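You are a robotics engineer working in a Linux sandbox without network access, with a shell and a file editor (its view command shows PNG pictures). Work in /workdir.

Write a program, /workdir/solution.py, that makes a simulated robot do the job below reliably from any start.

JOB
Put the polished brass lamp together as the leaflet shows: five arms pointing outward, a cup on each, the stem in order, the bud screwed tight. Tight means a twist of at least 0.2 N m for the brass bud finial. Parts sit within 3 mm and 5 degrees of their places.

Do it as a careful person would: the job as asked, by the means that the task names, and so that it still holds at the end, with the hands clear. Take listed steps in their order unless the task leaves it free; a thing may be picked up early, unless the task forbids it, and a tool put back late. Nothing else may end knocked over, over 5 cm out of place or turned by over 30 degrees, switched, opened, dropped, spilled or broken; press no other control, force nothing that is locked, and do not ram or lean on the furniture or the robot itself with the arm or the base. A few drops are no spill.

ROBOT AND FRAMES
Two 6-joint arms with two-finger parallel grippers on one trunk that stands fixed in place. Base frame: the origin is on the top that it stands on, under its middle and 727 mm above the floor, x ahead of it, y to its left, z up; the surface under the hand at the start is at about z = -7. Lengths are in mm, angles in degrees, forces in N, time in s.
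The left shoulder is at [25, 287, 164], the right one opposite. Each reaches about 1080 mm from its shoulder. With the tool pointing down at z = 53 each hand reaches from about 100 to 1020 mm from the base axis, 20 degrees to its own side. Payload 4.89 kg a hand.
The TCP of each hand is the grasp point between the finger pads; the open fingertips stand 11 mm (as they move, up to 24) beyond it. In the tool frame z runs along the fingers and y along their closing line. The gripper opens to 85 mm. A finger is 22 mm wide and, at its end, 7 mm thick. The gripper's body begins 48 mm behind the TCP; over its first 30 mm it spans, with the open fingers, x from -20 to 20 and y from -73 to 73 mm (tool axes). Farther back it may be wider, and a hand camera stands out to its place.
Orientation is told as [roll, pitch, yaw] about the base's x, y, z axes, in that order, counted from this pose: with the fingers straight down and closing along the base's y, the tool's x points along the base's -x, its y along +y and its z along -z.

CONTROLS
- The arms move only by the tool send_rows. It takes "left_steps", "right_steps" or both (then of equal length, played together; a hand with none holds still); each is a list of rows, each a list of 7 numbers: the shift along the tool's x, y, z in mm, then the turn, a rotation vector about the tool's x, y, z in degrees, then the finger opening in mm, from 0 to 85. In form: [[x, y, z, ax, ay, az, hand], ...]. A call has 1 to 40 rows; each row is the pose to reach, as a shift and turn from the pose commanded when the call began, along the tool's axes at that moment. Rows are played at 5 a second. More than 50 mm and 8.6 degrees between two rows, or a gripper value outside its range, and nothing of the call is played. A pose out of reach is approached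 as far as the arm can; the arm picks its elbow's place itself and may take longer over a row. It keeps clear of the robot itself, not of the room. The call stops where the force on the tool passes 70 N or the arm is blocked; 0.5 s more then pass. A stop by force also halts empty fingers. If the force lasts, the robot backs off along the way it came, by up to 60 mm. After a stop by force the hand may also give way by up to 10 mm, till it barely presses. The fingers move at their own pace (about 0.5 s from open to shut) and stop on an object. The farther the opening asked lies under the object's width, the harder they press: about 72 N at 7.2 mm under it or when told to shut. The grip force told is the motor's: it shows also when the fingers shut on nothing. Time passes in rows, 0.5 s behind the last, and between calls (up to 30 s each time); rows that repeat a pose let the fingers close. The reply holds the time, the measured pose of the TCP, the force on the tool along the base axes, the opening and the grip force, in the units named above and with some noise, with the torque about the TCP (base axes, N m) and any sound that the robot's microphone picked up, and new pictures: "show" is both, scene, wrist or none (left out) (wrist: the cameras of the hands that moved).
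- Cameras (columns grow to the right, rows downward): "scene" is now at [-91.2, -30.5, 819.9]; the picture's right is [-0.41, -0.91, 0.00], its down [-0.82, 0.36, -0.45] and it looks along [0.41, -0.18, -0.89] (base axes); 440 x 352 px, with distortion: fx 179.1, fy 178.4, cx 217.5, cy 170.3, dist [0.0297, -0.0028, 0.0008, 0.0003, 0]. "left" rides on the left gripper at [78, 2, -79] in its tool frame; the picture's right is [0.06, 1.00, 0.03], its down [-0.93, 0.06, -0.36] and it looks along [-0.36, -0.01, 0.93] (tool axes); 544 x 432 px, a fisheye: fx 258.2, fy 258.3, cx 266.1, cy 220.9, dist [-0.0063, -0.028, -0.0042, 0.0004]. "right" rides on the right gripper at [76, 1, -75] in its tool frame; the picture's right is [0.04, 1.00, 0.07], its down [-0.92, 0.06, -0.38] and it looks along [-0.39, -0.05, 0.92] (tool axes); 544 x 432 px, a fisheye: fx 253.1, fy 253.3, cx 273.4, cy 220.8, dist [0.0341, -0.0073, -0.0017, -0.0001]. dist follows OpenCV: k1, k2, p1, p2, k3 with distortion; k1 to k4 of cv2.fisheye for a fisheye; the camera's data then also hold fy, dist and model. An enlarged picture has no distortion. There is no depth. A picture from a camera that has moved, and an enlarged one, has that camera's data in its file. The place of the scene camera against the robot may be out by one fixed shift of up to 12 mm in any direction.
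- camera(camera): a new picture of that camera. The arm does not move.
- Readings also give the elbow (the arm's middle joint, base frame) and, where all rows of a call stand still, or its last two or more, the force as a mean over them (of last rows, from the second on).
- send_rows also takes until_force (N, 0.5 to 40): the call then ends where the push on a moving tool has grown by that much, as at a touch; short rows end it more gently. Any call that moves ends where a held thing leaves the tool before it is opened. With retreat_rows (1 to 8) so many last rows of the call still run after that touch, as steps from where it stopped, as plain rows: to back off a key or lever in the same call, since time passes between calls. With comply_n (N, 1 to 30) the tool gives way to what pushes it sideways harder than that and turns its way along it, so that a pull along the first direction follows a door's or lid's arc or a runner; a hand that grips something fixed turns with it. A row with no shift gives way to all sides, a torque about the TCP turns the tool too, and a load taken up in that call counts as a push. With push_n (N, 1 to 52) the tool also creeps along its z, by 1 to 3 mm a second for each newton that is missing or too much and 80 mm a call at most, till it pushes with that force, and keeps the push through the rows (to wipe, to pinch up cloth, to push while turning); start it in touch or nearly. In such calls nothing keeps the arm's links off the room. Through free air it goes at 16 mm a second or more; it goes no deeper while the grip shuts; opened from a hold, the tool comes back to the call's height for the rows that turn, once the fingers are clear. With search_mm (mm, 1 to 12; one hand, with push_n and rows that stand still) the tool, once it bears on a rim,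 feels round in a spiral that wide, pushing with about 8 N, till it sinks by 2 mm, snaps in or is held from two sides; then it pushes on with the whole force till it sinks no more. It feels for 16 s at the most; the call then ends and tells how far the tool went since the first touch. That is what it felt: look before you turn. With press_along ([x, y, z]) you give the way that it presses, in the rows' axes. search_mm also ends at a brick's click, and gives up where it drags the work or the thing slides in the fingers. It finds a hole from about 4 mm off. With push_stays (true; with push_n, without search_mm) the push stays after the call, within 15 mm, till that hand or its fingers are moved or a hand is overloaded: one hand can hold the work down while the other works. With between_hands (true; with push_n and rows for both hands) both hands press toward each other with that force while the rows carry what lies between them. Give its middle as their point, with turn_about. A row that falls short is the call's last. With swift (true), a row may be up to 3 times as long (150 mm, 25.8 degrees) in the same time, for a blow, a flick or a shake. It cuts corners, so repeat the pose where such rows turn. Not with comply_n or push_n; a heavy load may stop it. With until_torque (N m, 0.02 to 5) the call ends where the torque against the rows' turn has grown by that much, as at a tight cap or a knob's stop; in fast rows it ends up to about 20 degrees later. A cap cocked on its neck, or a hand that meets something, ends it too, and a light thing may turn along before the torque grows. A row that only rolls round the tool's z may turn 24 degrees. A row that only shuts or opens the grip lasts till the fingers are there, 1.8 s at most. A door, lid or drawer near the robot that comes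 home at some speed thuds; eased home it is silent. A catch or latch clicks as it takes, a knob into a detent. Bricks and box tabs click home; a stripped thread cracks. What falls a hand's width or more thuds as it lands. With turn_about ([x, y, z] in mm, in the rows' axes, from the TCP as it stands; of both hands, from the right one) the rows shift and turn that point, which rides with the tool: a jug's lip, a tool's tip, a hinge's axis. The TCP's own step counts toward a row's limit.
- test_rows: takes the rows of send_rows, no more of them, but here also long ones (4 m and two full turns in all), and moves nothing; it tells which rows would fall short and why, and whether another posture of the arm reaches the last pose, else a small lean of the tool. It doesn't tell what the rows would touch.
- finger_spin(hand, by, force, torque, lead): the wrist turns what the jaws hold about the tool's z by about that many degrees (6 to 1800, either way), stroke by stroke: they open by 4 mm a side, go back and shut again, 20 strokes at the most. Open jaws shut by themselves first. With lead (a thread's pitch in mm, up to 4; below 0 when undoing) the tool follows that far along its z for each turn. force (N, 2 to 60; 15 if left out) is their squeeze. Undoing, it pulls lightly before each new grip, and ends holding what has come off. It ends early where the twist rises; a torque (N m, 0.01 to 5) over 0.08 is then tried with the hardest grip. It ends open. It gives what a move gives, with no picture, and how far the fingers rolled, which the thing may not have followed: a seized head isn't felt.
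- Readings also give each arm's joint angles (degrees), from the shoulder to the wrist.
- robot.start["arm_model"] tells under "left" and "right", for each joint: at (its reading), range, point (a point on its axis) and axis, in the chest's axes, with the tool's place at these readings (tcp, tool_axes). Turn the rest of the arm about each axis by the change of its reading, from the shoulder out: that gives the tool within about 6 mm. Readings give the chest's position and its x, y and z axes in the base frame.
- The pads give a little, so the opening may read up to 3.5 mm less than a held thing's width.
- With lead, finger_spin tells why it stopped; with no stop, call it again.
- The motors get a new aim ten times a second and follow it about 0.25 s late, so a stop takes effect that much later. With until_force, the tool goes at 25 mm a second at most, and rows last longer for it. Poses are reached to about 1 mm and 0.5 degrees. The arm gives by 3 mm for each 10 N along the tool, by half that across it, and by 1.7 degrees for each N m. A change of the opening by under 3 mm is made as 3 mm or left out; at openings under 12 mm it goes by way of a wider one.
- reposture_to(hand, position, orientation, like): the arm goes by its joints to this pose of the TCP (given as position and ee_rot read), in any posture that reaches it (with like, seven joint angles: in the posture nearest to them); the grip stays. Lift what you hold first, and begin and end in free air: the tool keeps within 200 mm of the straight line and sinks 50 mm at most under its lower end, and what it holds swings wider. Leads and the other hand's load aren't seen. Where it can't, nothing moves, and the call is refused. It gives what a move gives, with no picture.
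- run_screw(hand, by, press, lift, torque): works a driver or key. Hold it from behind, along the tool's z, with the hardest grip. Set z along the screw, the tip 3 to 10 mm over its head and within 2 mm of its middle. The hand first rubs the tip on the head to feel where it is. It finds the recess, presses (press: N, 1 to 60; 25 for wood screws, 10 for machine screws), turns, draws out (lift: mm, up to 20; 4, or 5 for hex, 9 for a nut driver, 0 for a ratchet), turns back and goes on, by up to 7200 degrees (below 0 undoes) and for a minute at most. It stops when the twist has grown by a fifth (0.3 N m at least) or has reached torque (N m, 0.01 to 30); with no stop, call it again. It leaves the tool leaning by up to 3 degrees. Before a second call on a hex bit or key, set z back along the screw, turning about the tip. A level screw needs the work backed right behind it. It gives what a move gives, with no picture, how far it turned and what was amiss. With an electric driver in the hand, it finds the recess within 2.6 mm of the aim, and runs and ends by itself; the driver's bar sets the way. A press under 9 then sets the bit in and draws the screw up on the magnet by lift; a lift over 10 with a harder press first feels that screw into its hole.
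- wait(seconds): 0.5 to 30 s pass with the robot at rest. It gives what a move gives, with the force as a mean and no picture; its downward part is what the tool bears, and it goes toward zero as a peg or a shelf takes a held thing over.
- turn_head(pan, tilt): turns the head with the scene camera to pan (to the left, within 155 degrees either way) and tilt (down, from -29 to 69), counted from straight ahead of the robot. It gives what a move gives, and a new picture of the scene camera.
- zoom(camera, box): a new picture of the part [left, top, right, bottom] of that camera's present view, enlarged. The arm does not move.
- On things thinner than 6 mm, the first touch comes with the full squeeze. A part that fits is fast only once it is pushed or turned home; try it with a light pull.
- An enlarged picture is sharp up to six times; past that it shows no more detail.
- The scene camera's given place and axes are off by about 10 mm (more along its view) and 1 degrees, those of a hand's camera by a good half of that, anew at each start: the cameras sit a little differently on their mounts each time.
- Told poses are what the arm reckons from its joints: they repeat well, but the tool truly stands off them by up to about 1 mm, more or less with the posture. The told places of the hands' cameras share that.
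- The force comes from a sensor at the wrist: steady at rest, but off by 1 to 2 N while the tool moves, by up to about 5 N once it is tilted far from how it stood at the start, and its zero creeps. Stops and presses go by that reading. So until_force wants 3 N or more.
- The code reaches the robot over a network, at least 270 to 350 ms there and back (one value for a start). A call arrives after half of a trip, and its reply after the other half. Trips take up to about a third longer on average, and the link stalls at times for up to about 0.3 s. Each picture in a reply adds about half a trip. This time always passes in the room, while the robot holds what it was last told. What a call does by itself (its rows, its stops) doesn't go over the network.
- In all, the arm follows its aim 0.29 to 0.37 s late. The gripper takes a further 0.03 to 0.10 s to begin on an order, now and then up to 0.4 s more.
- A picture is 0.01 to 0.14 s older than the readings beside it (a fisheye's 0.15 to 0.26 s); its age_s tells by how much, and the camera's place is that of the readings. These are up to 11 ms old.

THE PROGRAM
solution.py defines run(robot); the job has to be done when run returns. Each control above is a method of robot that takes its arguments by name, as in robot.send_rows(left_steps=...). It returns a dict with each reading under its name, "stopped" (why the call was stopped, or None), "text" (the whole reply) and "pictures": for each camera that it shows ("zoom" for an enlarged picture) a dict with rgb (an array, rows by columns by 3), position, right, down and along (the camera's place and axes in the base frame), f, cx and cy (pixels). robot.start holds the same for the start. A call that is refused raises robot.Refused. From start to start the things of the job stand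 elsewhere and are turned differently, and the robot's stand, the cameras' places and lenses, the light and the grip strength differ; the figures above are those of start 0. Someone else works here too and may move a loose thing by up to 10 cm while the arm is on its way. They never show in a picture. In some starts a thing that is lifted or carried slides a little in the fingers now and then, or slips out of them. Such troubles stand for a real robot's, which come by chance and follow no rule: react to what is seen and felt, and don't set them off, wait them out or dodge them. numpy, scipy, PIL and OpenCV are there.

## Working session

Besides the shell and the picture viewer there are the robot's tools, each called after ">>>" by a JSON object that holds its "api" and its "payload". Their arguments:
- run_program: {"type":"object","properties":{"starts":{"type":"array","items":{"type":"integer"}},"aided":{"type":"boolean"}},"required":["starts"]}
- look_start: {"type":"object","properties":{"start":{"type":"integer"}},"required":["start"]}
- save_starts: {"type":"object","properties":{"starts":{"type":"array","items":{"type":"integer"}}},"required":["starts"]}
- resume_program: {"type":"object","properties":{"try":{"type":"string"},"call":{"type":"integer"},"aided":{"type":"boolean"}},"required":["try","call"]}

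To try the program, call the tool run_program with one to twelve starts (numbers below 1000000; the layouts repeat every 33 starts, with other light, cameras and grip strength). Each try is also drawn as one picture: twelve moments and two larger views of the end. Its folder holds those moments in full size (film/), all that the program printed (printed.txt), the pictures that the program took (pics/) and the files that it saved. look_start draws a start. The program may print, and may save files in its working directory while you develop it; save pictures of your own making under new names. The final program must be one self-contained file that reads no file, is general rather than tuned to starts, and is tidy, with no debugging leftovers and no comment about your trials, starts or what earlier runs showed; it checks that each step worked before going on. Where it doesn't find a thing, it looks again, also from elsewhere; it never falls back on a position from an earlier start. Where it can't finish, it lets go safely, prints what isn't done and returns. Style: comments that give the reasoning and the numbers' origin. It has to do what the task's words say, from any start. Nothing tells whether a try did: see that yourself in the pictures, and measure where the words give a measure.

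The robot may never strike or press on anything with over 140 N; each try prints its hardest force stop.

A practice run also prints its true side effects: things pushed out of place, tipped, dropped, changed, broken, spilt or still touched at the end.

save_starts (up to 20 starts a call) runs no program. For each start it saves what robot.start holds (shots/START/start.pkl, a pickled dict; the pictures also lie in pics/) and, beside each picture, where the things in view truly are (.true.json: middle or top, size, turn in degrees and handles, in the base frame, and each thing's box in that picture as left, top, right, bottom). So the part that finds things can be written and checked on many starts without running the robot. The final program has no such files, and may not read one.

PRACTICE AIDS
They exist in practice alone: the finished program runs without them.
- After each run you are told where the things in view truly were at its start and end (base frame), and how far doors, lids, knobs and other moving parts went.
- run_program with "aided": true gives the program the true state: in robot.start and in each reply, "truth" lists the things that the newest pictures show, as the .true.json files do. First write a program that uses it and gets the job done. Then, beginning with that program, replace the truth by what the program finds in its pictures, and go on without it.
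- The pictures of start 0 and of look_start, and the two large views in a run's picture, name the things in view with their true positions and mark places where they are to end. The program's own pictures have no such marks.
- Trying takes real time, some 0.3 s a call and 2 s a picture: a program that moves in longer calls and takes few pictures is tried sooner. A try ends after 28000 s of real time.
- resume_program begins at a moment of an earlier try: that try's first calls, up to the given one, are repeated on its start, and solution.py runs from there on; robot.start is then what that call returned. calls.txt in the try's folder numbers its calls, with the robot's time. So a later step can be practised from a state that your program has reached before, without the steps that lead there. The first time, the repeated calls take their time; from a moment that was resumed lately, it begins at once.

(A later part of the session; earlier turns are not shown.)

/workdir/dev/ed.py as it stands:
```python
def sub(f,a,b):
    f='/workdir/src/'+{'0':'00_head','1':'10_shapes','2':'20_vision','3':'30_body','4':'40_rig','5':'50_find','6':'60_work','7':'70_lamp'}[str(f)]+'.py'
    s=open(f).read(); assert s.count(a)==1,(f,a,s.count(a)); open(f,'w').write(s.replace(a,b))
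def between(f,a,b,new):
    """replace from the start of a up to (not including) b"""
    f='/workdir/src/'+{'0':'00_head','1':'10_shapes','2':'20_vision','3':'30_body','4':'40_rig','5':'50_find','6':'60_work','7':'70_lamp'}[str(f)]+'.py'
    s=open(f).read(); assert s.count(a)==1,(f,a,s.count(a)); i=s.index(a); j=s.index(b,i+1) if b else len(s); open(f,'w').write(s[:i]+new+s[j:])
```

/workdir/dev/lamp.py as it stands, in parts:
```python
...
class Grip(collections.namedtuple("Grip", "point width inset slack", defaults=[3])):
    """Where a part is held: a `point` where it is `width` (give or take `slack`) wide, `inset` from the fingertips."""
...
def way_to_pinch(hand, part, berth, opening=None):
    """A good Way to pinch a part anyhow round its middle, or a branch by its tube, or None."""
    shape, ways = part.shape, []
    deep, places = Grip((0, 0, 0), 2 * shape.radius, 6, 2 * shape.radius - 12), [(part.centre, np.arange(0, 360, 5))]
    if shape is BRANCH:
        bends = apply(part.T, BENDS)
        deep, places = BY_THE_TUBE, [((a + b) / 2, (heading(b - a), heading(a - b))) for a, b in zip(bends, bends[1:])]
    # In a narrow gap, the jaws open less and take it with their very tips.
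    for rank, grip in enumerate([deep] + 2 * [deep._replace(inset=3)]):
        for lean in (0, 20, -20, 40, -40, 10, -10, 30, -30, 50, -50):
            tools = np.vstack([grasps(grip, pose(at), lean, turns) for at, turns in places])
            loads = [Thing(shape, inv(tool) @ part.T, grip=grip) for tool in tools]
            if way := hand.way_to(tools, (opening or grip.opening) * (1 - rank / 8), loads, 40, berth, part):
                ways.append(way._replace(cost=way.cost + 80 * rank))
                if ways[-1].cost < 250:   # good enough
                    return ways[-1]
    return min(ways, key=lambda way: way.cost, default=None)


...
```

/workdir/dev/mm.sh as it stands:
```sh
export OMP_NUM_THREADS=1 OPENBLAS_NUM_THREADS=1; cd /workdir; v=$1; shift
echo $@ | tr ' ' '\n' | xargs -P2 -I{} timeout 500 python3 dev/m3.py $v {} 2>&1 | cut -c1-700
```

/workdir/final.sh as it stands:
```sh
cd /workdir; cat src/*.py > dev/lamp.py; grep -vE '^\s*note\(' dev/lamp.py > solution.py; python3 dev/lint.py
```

```bash
cd /workdir; for s in 13222 16522 16555 16588; do echo == $s; cut -c1-200 runs/053_start$s/printed.txt; grep -E "pick|gripped|speed" runs/053_start$s/notes.txt | grep -v '^ ' | head -12 | cut -c1-230; done; cat dev/g.sh; cat dev/t41.py
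```

```text
== 13222
44 98s pick side=right part=cup T=[53.8 81.8 22.9 t170.0 h45.0] out=[11.05 11.05 88.63] cost=284 pitch=None
46 143s gripped gap=39.2 F=[-1.30 0.70 0.60] off=[0.34 -0.10 0.52]
50 164s pick side=right part=bud T=[179.4 -179.4 31.3 t178.6 h-104.8] out=[0.00 0.00 90.00] cost=136 pitch=90
52 181s gripped gap=29.5 F=[-0.20 0.10 0.60] off=[-0.08 -0.17 0.41]
54 203s pick side=right part=cup T=[110.4 1.6 36.6 t165.0 h3.4] out=[0.00 0.00 105.00] cost=194 pitch=-15
56 222s gripped gap=39.2 F=[-1.10 1.00 0.40] off=[-0.65 -0.03 0.55]
58 254s pick side=right part=arm T=[223.8 115.7 64.8 t152.9 h101.6] out=[0.00 0.00 75.00] cost=321 pitch=-24
60 264s gripped gap=12 F=[-1.70 -1.70 0.20] off=[-0.02 0.01 -0.39]
66 305s pick side=right part=arm T=[169.2 104.1 64.7 t153.1 h101.9] out=[0.00 0.00 75.00] cost=277 pitch=-24
68 326s gripped gap=12 F=[-1.50 -1.60 0.80] off=[-0.13 -0.00 0.28]
76 371s pick side=right part=arm T=[279.4 126.8 64.0 t154.3 h102.0] out=[0.00 0.00 75.00] cost=307 pitch=-24
79 388s speed v=[0.04 -0.06 -0.00]
== 16522
43 130s pick side=right part=bud T=[178.4 -178.8 31.2 t179.1 h-105.1] out=[0.00 0.00 90.00] cost=130 pitch=90
45 164s gripped gap=29.6 F=[-0.20 -0.60 0.10] off=[0.06 -0.19 -0.01]
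47 186s pick side=right part=cup T=[48.4 91.8 26.9 t140.0 h-50.0] out=[0.00 0.00 90.00] cost=242 pitch=None
50 203s speed v=[-0.01 0.00 0.00]
51 214s gripped gap=20.1 F=[-0.10 2.60 -0.40] off=[0.02 0.26 -0.35]
55 241s pick side=right part=cup T=[109.8 2.0 36.9 t164.0 h10.1] out=[24.60 3.41 86.51] cost=164 pitch=-15
57 264s gripped gap=39.4 F=[0.20 -0.60 0.40] off=[-0.29 -0.11 -0.48]
59 295s pick side=right part=arm T=[223.0 116.4 65.3 t152.2 h101.4] out=[0.00 0.00 75.00] cost=324 pitch=-24
61 308s gripped gap=11.9 F=[-0.80 1.30 0.50] off=[0.08 0.35 -0.00]
67 366s pick side=right part=arm T=[168.4 105.0 64.8 t153.2 h101.6] out=[0.00 0.00 75.00] cost=279 pitch=-24
68 366s noway left [ 74. -12. 137. 169. 111.  23.] -> [120.   0. 125. 125.  90.   0.] other [ 22. -27. 142. 124.  66. -69.] ['fetch', 'pick', 'go', 'park', 'travel']
70 405s gripped gap=11.9 F=[0.10 4.20 3.10] off=[-0.17 -0.01 -0.84]
== 16555
45 82s pick side=right part=bud T=[178.8 -179.9 30.9 t178.7 h-104.9] out=[0.00 0.00 90.00] cost=136 pitch=90
47 120s gripped gap=29.6 F=[-0.60 0.40 -0.10] off=[-0.36 -0.13 0.03]
49 142s pick side=right part=cup T=[45.6 83.5 22.9 t150.0 h-70.0] out=[0.00 0.00 90.00] cost=277 pitch=None
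51 176s gripped gap=22 F=[-1.90 0.10 2.90] off=[0.40 0.16 -1.42]
55 201s pick side=right part=cup T=[110.7 1.8 36.4 t165.6 h5.6] out=[0.00 0.00 105.00] cost=88.3 pitch=-15
57 226s gripped gap=39.6 F=[-0.30 -1.10 0.10] off=[0.08 -0.55 -0.55]
59 252s pick side=right part=arm T=[223.9 116.0 64.1 t153.4 h101.6] out=[0.00 0.00 75.00] cost=327 pitch=-24
61 267s gripped gap=12 F=[-3.00 0.50 -0.70] off=[-0.25 -0.25 -0.21]
67 307s pick side=right part=arm T=[168.8 104.4 64.1 t153.6 h101.6] out=[0.00 0.00 75.00] cost=278 pitch=-24
69 332s gripped gap=12 F=[-2.10 0.30 0.50] off=[0.08 -0.06 -0.26]
76 406s pick side=right part=arm T=[279.7 127.6 63.9 t153.9 h102.0] out=[0.00 0.00 75.00] cost=307 pitch=-24
78 434s gripped gap=12 F=[-1.80 -0.20 0.20] off=[0.29 -0.04 0.03]
== 16588
53 105s pick side=right part=bud T=[178.1 -178.8 30.9 t178.5 h-104.7] out=[0.00 0.00 90.00] cost=125 pitch=90
55 154s gripped gap=29.6 F=[0.20 -0.30 0.90] off=[-0.14 -0.53 0.03]
57 176s pick side=right part=cup T=[110.2 2.1 36.6 t163.7 h13.2] out=[0.00 0.00 120.00] cost=161 pitch=-15
59 193s gripped gap=39.7 F=[-1.10 -1.00 3.60] off=[0.12 0.60 -0.49]
61 221s pick side=right part=cup T=[46.9 86.0 25.9 t140.0 h-60.0] out=[0.00 0.00 105.00] cost=295 pitch=None
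63 249s gripped gap=11.3 F=[1.50 -0.10 2.90] off=[0.08 -0.30 -1.01]
79 263s pick side=right part=cup T=[52.3 67.9 26.0 t160.0 h55.0] out=[20.60 29.42 98.67] cost=418 pitch=None
81 312s gripped gap=13.3 F=[-1.60 -0.40 12.10] off=[-0.98 -0.76 -4.01]
85 338s pick side=right part=arm T=[223.5 116.7 65.3 t151.7 h102.3] out=[0.00 0.00 75.00] cost=342 pitch=-24
87 355s gripped gap=11.9 F=[1.50 -0.20 0.90] off=[0.30 -0.05 0.10]
93 407s pick side=right part=arm T=[167.9 105.0 65.1 t152.0 h101.6] out=[0.00 0.00 75.00] cost=283 pitch=-24
95 430s gripped gap=11.9 F=[0.70 -1.10 2.20] off=[-0.29 0.55 -0.54]
# condensed notes without the bare-guide looks
awk '/^BARE END/{b=0;next} /^BARE/{b=1} !b' runs/$1/notes.txt | grep -vE ' (whole|glint|foot|branch|agreed|calibrated|spot|bench|side) ' | sed -E 's/; the commanded pose is now the measured one//; s/(\.[0-9])[0-9]/\1/g' | cut -c1-${2:-150}
# montage of the best picture of the bud after screwing; usage: RUN start:x,y,zmiddle ...
import sys,glob,json;sys.path.insert(0,'dev')
from logs import *
run=sys.argv[1];tiles=[]
for a in sys.argv[2:]:
    s,p=a.split(':');p=np.array(eval(p),float);d=f'runs/{run}_start{s}'
    calls=[l.split()[3] for l in open(d+'/calls.txt') if len(l.split())>3]
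    last=max(i for i,c in enumerate(calls) if c=='finger_spin');nz=calls[:last].count('zoom')
    foot=pose(p-FOOT.centre);h=HUB_TOP+sum(x.height for x in STEM);bud=foot@pose(h*UP)
    C=[];F=sorted(glob.glob(d+'/pics/*_zoom.json'));assert len(F)==calls.count('zoom'),(len(F),calls.count('zoom'))
    for f in F[nz:]:
        pic=json.load(open(f));pic['rgb']=cv2.imread(f[:-4]+'png')[...,::-1].copy();v=View(pic)
        if v.within(v.project(bud[:3,3]),8): C.append((angle(v.eye-bud[:3,3],UP),v.scale(bud[:3,3]),f,v,v.within(v.project(apply(bud,BUD.skin))).mean()))
    if not C: print(s,'no picture');continue
    an,sc,f,v,sh=max(C,key=lambda c:np.sin(np.radians(c[0]))*min(c[1],3)*c[4]);print(s,len(C),f,round(an),round(sc,1),round(sh,2))
    c=v.project(bud[:3,3]+15*UP);r=60*sc
    M=np.array([[150/r,0,150-c[0]*150/r],[0,150/r,150-c[1]*150/r]]);t=cv2.warpAffine(v.rgb[...,::-1].copy(),M,(300,300));cv2.putText(t,s,(4,20),0,.7,(255,255,255),2);tiles.append(t)
while len(tiles)%4: tiles.append(0*tiles[0])
if tiles: cv2.imwrite('pics/m0.png',np.vstack([np.hstack(tiles[i:i+4]) for i in range(0,len(tiles),4)]))
```

```bash
cd /workdir; for s in 13222 16522 16555 16588; do echo == $s; grep -E "Trouble|together|Giving|felt" runs/053_start$s/notes.txt | cut -c1-200; done; python3 dev/t41.py 051 13216:313,-59,137 13204:222,-45,134 13200:312,-113,135 13207:272,-113,138 13210:314,-47,134 13214:359,-160,139 13219:336,-98,140 13222:247,-58,134 13224:211,-57,140 13225:337,-51,141 13230:296,-129,134 13232:342,-131,140 >/dev/null; cp pics/m0.png pics/m2.png; python3 dev/t41.py 053 13222:247,-57,134 16522:247,-57,134 16555:247,-58,134 16588:247,-57,134; python3 -c "
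import cv2,numpy as np
cv2.imwrite('pics/m0.png',np.vstack([cv2.imread('pics/m2.png'),cv2.imread('pics/m0.png')]))"; ls runs/053_start16588/film
```

```text
== 13222
The lamp is together.
== 16522
The lamp is together.
== 16555
The lamp is together.
== 16588
Trouble: the fingers shut to 11 mm, which is not the cup's width.
Trouble: the bell slipped out of the fingers.
Trouble: the ball slipped out of the fingers.
The lamp is together.
13222 3 runs/053_start13222/pics/422_zoom.json 55 4.7 1.0
16522 2 runs/053_start16522/pics/406_zoom.json 41 4.6 1.0
16555 2 runs/053_start16555/pics/408_zoom.json 54 4.6 1.0
16588 2 runs/053_start16588/pics/465_zoom.json 52 4.8 1.0
00_0s.png
01_53s.png
02_105s.png
03_152s.png
04_215s.png
05_348s.png
06_538s.png
07_746s.png
08_919s.png
09_1077s.png
10_1342s.png
11_1490s.png
```

View /workdir/pics/m0.png

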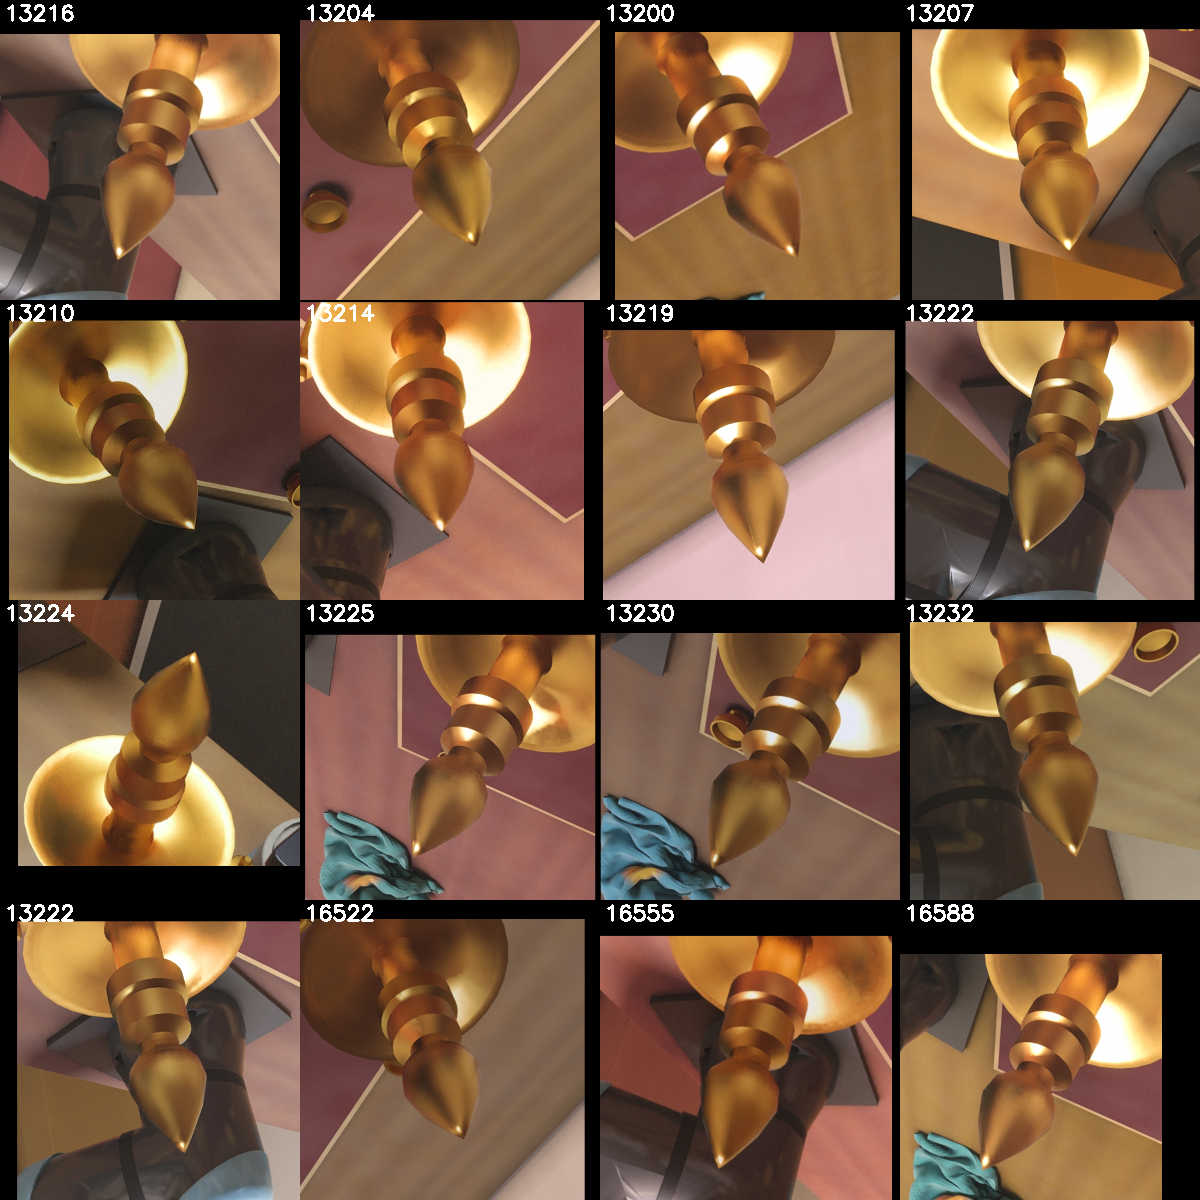

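View /workdir/runs/053_start16588/film.png

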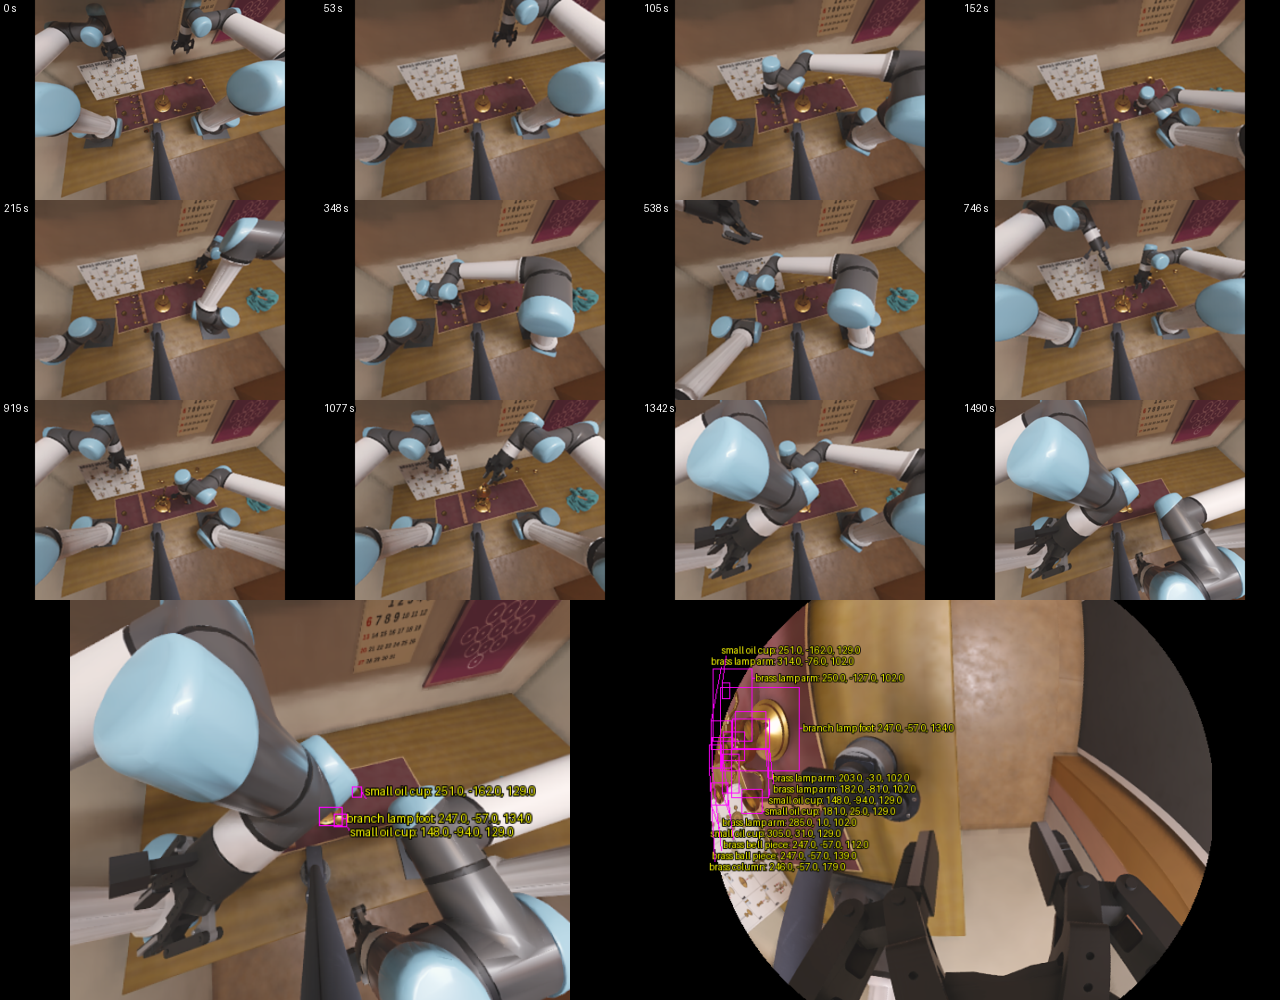

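```bash
cd /workdir; cat dev/t50.py; python3 dev/t50.py 053 16588:349,-85,129 16555:247,-58,179; cd dev; python3 - <<'E'
from ed import *
sub(6,"Grip((0, 0, 0), 2 * shape.radius, 6, 2 * shape.radius - 12)","Grip((0, 0, 0), 2 * shape.radius, 6, 2 * shape.radius - 7)")
E
cd ..; sh final.sh | grep -v '^word'; awk 'length>120' solution.py | wc -l; grep -c 'note(' solution.py; cat src/*.py > dev/lamp.py; sed -n '/^def way_to_pinch/,/^def way_to_put/p;/^def lift_out/,/^def move_away/p' solution.py
```

```text
# latest close picture of a given point; usage: RUN start:x,y,z ...
import sys,glob,json;sys.path.insert(0,'dev')
from logs import *
run=sys.argv[1];tiles=[]
for a in sys.argv[2:]:
    s,p=a.split(':');p=np.array(eval(p),float);d=f'runs/{run}_start{s}'
    got=0
    for f in sorted(glob.glob(d+'/pics/*_zoom.json'))[::-1]:
        pic=json.load(open(f));pic['rgb']=cv2.imread(f[:-4]+'png')[...,::-1].copy();v=View(pic)
        if v.within(v.project(p),60):
            c=v.project(p);r=55*v.scale(p)
            M=np.array([[150/r,0,150-c[0]*150/r],[0,150/r,150-c[1]*150/r]]);t=cv2.warpAffine(v.rgb[...,::-1].copy(),M,(300,300));cv2.putText(t,s+' '+f[-13:-10],(4,20),0,.7,(255,255,255),2);cv2.circle(t,(150,150),3,(255,0,0),1);tiles.append(t);break
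    im=cv2.imread(sorted(glob.glob(d+'/film/*.png'))[-1]);print(im.shape)
    h,w=im.shape[:2];tiles.append(cv2.resize(im[h//4:h*3//4,w//2-h//4:w//2+h//4],(300,300),interpolation=cv2.INTER_CUBIC))
cv2.imwrite('pics/m1.png',np.vstack([cv2.imread('pics/m0.png'),np.hstack(tiles)]))
(400, 640, 3)
(400, 640, 3)
unused top []
unused attrs set()
unused in edges {'eye'}
unused in edges {'eye'}
unused in find_mat {'score'}
unused in move_away {'moved'}
2303 lines
0
0
def way_to_pinch(hand, part, berth, opening=None):
    """A good Way to pinch a part anyhow round its middle, or a branch by its tube, or None."""
    shape, ways = part.shape, []
    deep, places = Grip((0, 0, 0), 2 * shape.radius, 6, 2 * shape.radius - 7), [(part.centre, np.arange(0, 360, 5))]
    if shape is BRANCH:
        bends = apply(part.T, BENDS)
        deep, places = BY_THE_TUBE, [((a + b) / 2, (heading(b - a), heading(a - b))) for a, b in zip(bends, bends[1:])]
    # In a narrow gap, the jaws open less and take it with their very tips.
    for rank, grip in enumerate([deep] + 2 * [deep._replace(inset=3)]):
        for lean in (0, 20, -20, 40, -40, 10, -10, 30, -30, 50, -50):
            tools = np.vstack([grasps(grip, pose(at), lean, turns) for at, turns in places])
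            loads = [Thing(shape, inv(tool) @ part.T, grip=grip) for tool in tools]
            if way := hand.way_to(tools, (opening or grip.opening) * (1 - rank / 8), loads, 40, berth, part):
                ways.append(way._replace(cost=way.cost + 80 * rank))
                if ways[-1].cost < 250:   # good enough
                    return ways[-1]
    return min(ways, key=lambda way: way.cost, default=None)


def way_to_take(hand, part, pitch, berth, opening=None):
    """The best Way to pick a part up with this pitch, or None. With no pitch, it is pinched anyhow."""
    shape, sides = part.shape, np.arange(0, 360, 15)

    def way(grip, pairs):
        loads = [Thing(shape, inv(tool) @ T, grip=grip) for tool, T in pairs]
        return hand.way_to(np.array(pairs)[:, 0], opening or grip.opening, loads, 40, berth, part)

    if pitch is None:
        return way_to_pinch(hand, part, berth, opening)
    grip, ends = GRIPS[shape], [part.T]
    if shape in TWO_ENDED:
        ends.append(nudge(part.T, np.r_[0, 0, 0, 180 * EX], shape.centre))
    elif shape is CUP and angle(part.axis, UP) > 150:
        grip = UPTURNED_CUP
    elif shape is BRANCH:
        by_the_block = way(grip, [(tool, part.T) for tool in grasps(grip, part.T, pitch, [180 * (pitch < 0)])])
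        if by_the_block or part.pegged:
            return by_the_block
        if abs(pitch) <= 55:
            upper = int(part.T[2, 1] > 0)
            grip, side = BY_THE_CORNER[upper], 90 if upper == (pitch > 0) else -90
            return way(grip, [(tool, part.T) for tool in grasps(grip, part.T, pitch, [side])])
        grip = BY_THE_PLATE
    # The sides are counted from the highest one.
    return way(grip, [(tool, T) for T in ends for tool in grasps(grip, T, pitch, heading(T[2]) + sides)])


def way_to_put(hand, load, goal, rise, berth=0.3):
def lift_out(rig, part):
    """Gets a part out of a corner where no proper grip reaches it. Tells whether there was a way to."""
    # The bowl is wider than the jaws. The second berth uses up the spare in the hand's girth.
    for berth in [] if part.shape is BOWL else (1, -1.5):
        plans = [Plan(take.cost, hand, part, None, take)
                 for hand in rig.workers if (take := way_to_pinch(hand, part, berth))]
        if plan := min(plans, key=lambda plan: plan.cost, default=None):
            pick(plan, berth)
            lay_down(plan.hand)
            survey(rig, 6)
            return True
    return False


def move_away(rig, part, wanted=lambda moved: True):
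```

View /workdir/pics/m1.png

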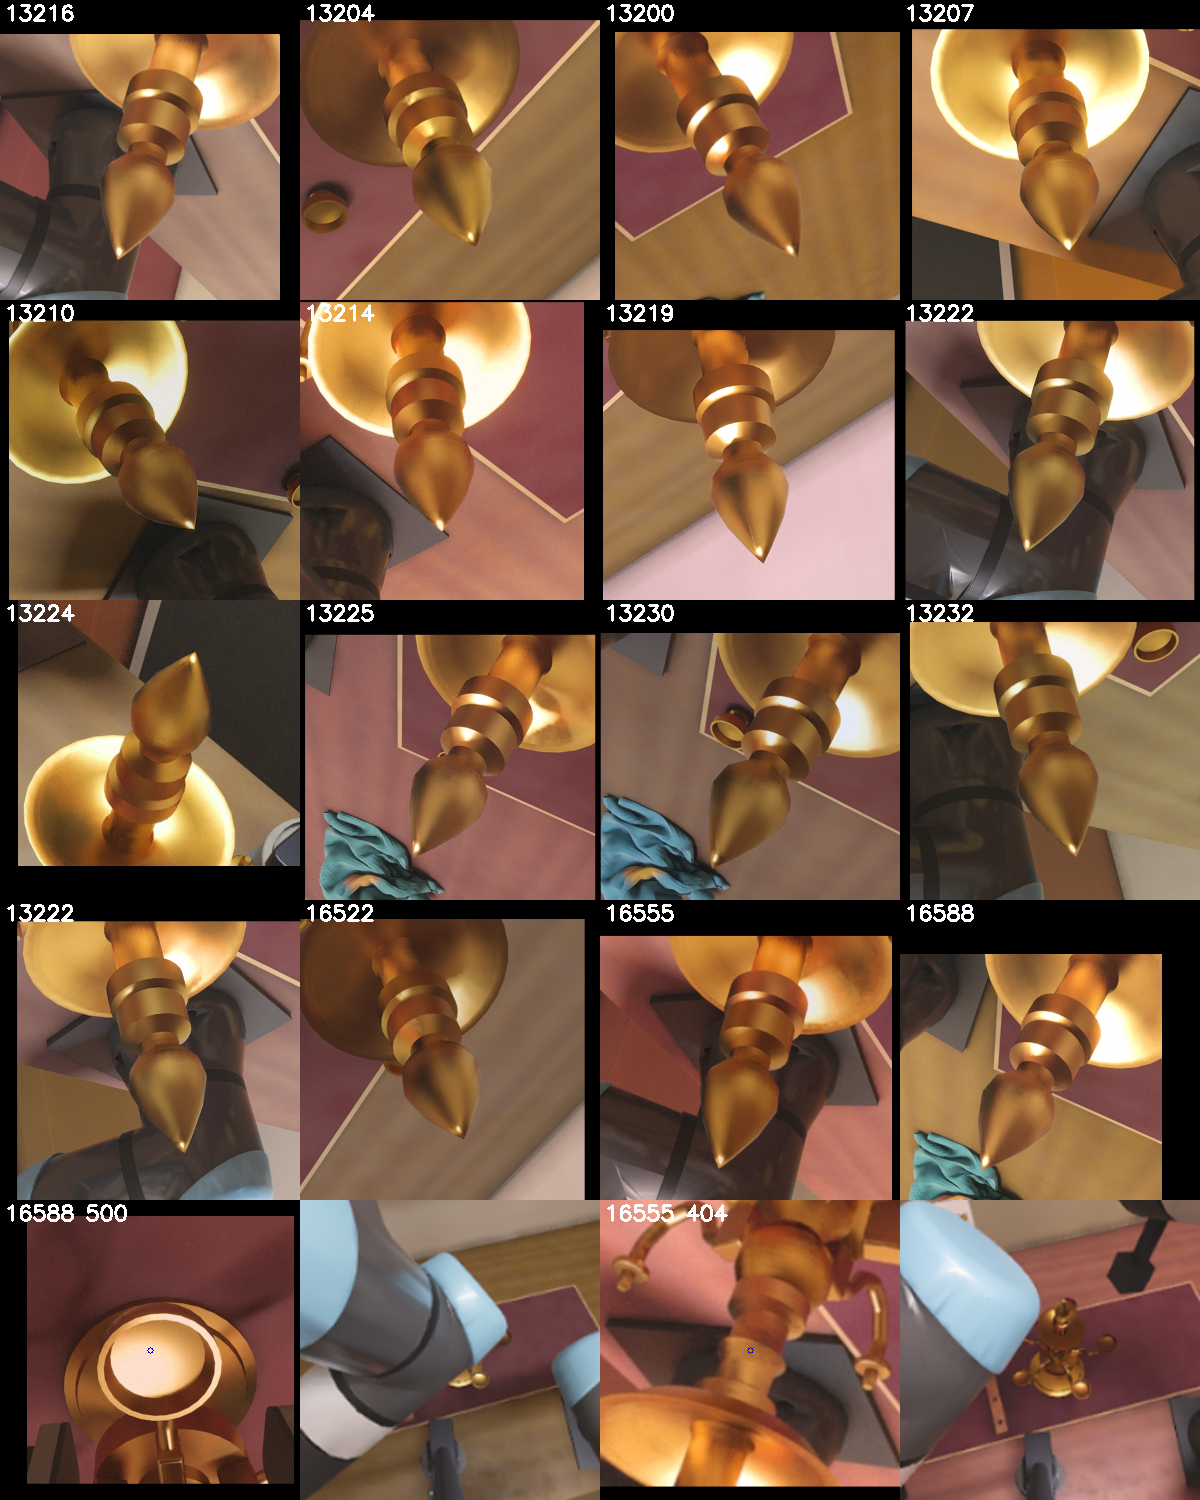

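```bash
cd /workdir/dev; python3 - <<'E'
from ed import *
sub(6,'''    shape, ways = part.shape, []
    deep, places = Grip((0, 0, 0), 2 * shape.radius, 6, 2 * shape.radius - 7), [(part.centre, np.arange(0, 360, 5))]
''','''    shape, places, ways = part.shape, [(part.centre, np.arange(0, 360, 5))], []
    deep = Grip((0, 0, 0), 2 * shape.radius, 6, 2 * shape.radius - 7)   # any gap from 7 mm up is a hold
''')
sub(6,'''    if pitch is None:
        return way_to_pinch(hand, part, berth, opening)
    grip, ends''','''    grip, ends''')
sub(6,'''With no pitch, it is pinched anyhow."""
''','''With no pitch, it is pinched anyhow."""
    if pitch is None:
        return way_to_pinch(hand, part, berth, opening)
''')
E
cd ..; sh final.sh | grep -v '^word'; cat src/*.py > dev/lamp.py; sh dev/mm.sh q $(seq 0 32) > pics/mock54.txt 2>&1; cut -c1-160 pics/mock54.txt
```

```text
unused top []
unused attrs set()
unused in edges {'eye'}
unused in edges {'eye'}
unused in find_mat {'score'}
unused in move_away {'moved'}
2303 lines
Still running in the background as job /tmp/bash_jobs.1000/8627b82d0c2a (pid 20340).
```

```bash
cd /workdir; cut -c1-170 pics/mock54.txt; cp solution.py pics/final_054.py; rm -rf pics/src_054; cp -r src pics/src_054; grep -c 'note(' solution.py
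```

```text
1 ok 19 46s - [-108. -243.]
0 ok 18 46s - [  13. -182.]
3 ok 17 39s - [  11. -266.]
2 ok 18 44s - [  12. -233.]
4 ok 17 43s - [ -89. -181.]
5 ok 16 55s - [ -54. -247.]
6 ok 17 34s - FOOT [  80. -270.] [  80. -270.]
8 ok 17 39s - [  21. -160.]
7 ok 17 100s - rcolla20!ROUGH FOOT [ -70. -220.] [ -70. -220.]
9 ok 16 49s - [   9. -213.]
11 ok 18 47s - NOSIDE ('r',[41,39,91],[120,0,125,125,90,0]) [  -1. -137.]
10 ok 17 58s - [   4. -198.]
13 ok 18 43s - [ -43. -253.]
12 ok 16 56s - [-133. -237.]
14 ok 17 63s - ('r',[11,5,94],[-66,12,115,42,70,62]) NOSIDE [  -5. -239.]
15 ok 17 94s - FOOT [  60. -300.] [  60. -300.] ('l',[59,21,86],[120,0,125,125,90,0])
16 ok 17 47s - [  -5. -171.]
17 ok 17 35s - [ -91. -185.]
18 ok 18 57s - [  -2. -268.]
19 ok 18 39s - [ -13. -225.] lcup40!ROUGH
20 ok 17 41s - [ -13. -245.]
21 ok 16 46s - [-122. -158.]
23 ok 19 42s - [ -25. -230.]
24 ok 17 46s - [-128. -164.]
25 ok 17 34s - rbud20!ROUGH [  20. -187.]
22 ok 20 167s - rcup30!ROUGH ('l',[12,3,85],[135,15,110,125,90,0]) ('l',[29,0,89],[131,6,89,102,119,0]) ('l',[132,5,66],[19,7,91,59,64,-102]) NOSIDE ('l',[132,5,66],[91,3
26 ok 17 36s - [ -44. -270.]
27 ok 17 43s - [  -2. -210.]
28 ok 17 49s - [  13. -215.]
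29 ok 17 40s - [ -12. -238.]
31 ok 17 34s - [ -31. -243.]
30 ok 16 80s - FOOT [ -20. -210.] [ -20. -210.]
32 ok 17 62s - [  20. -276.]
0
```

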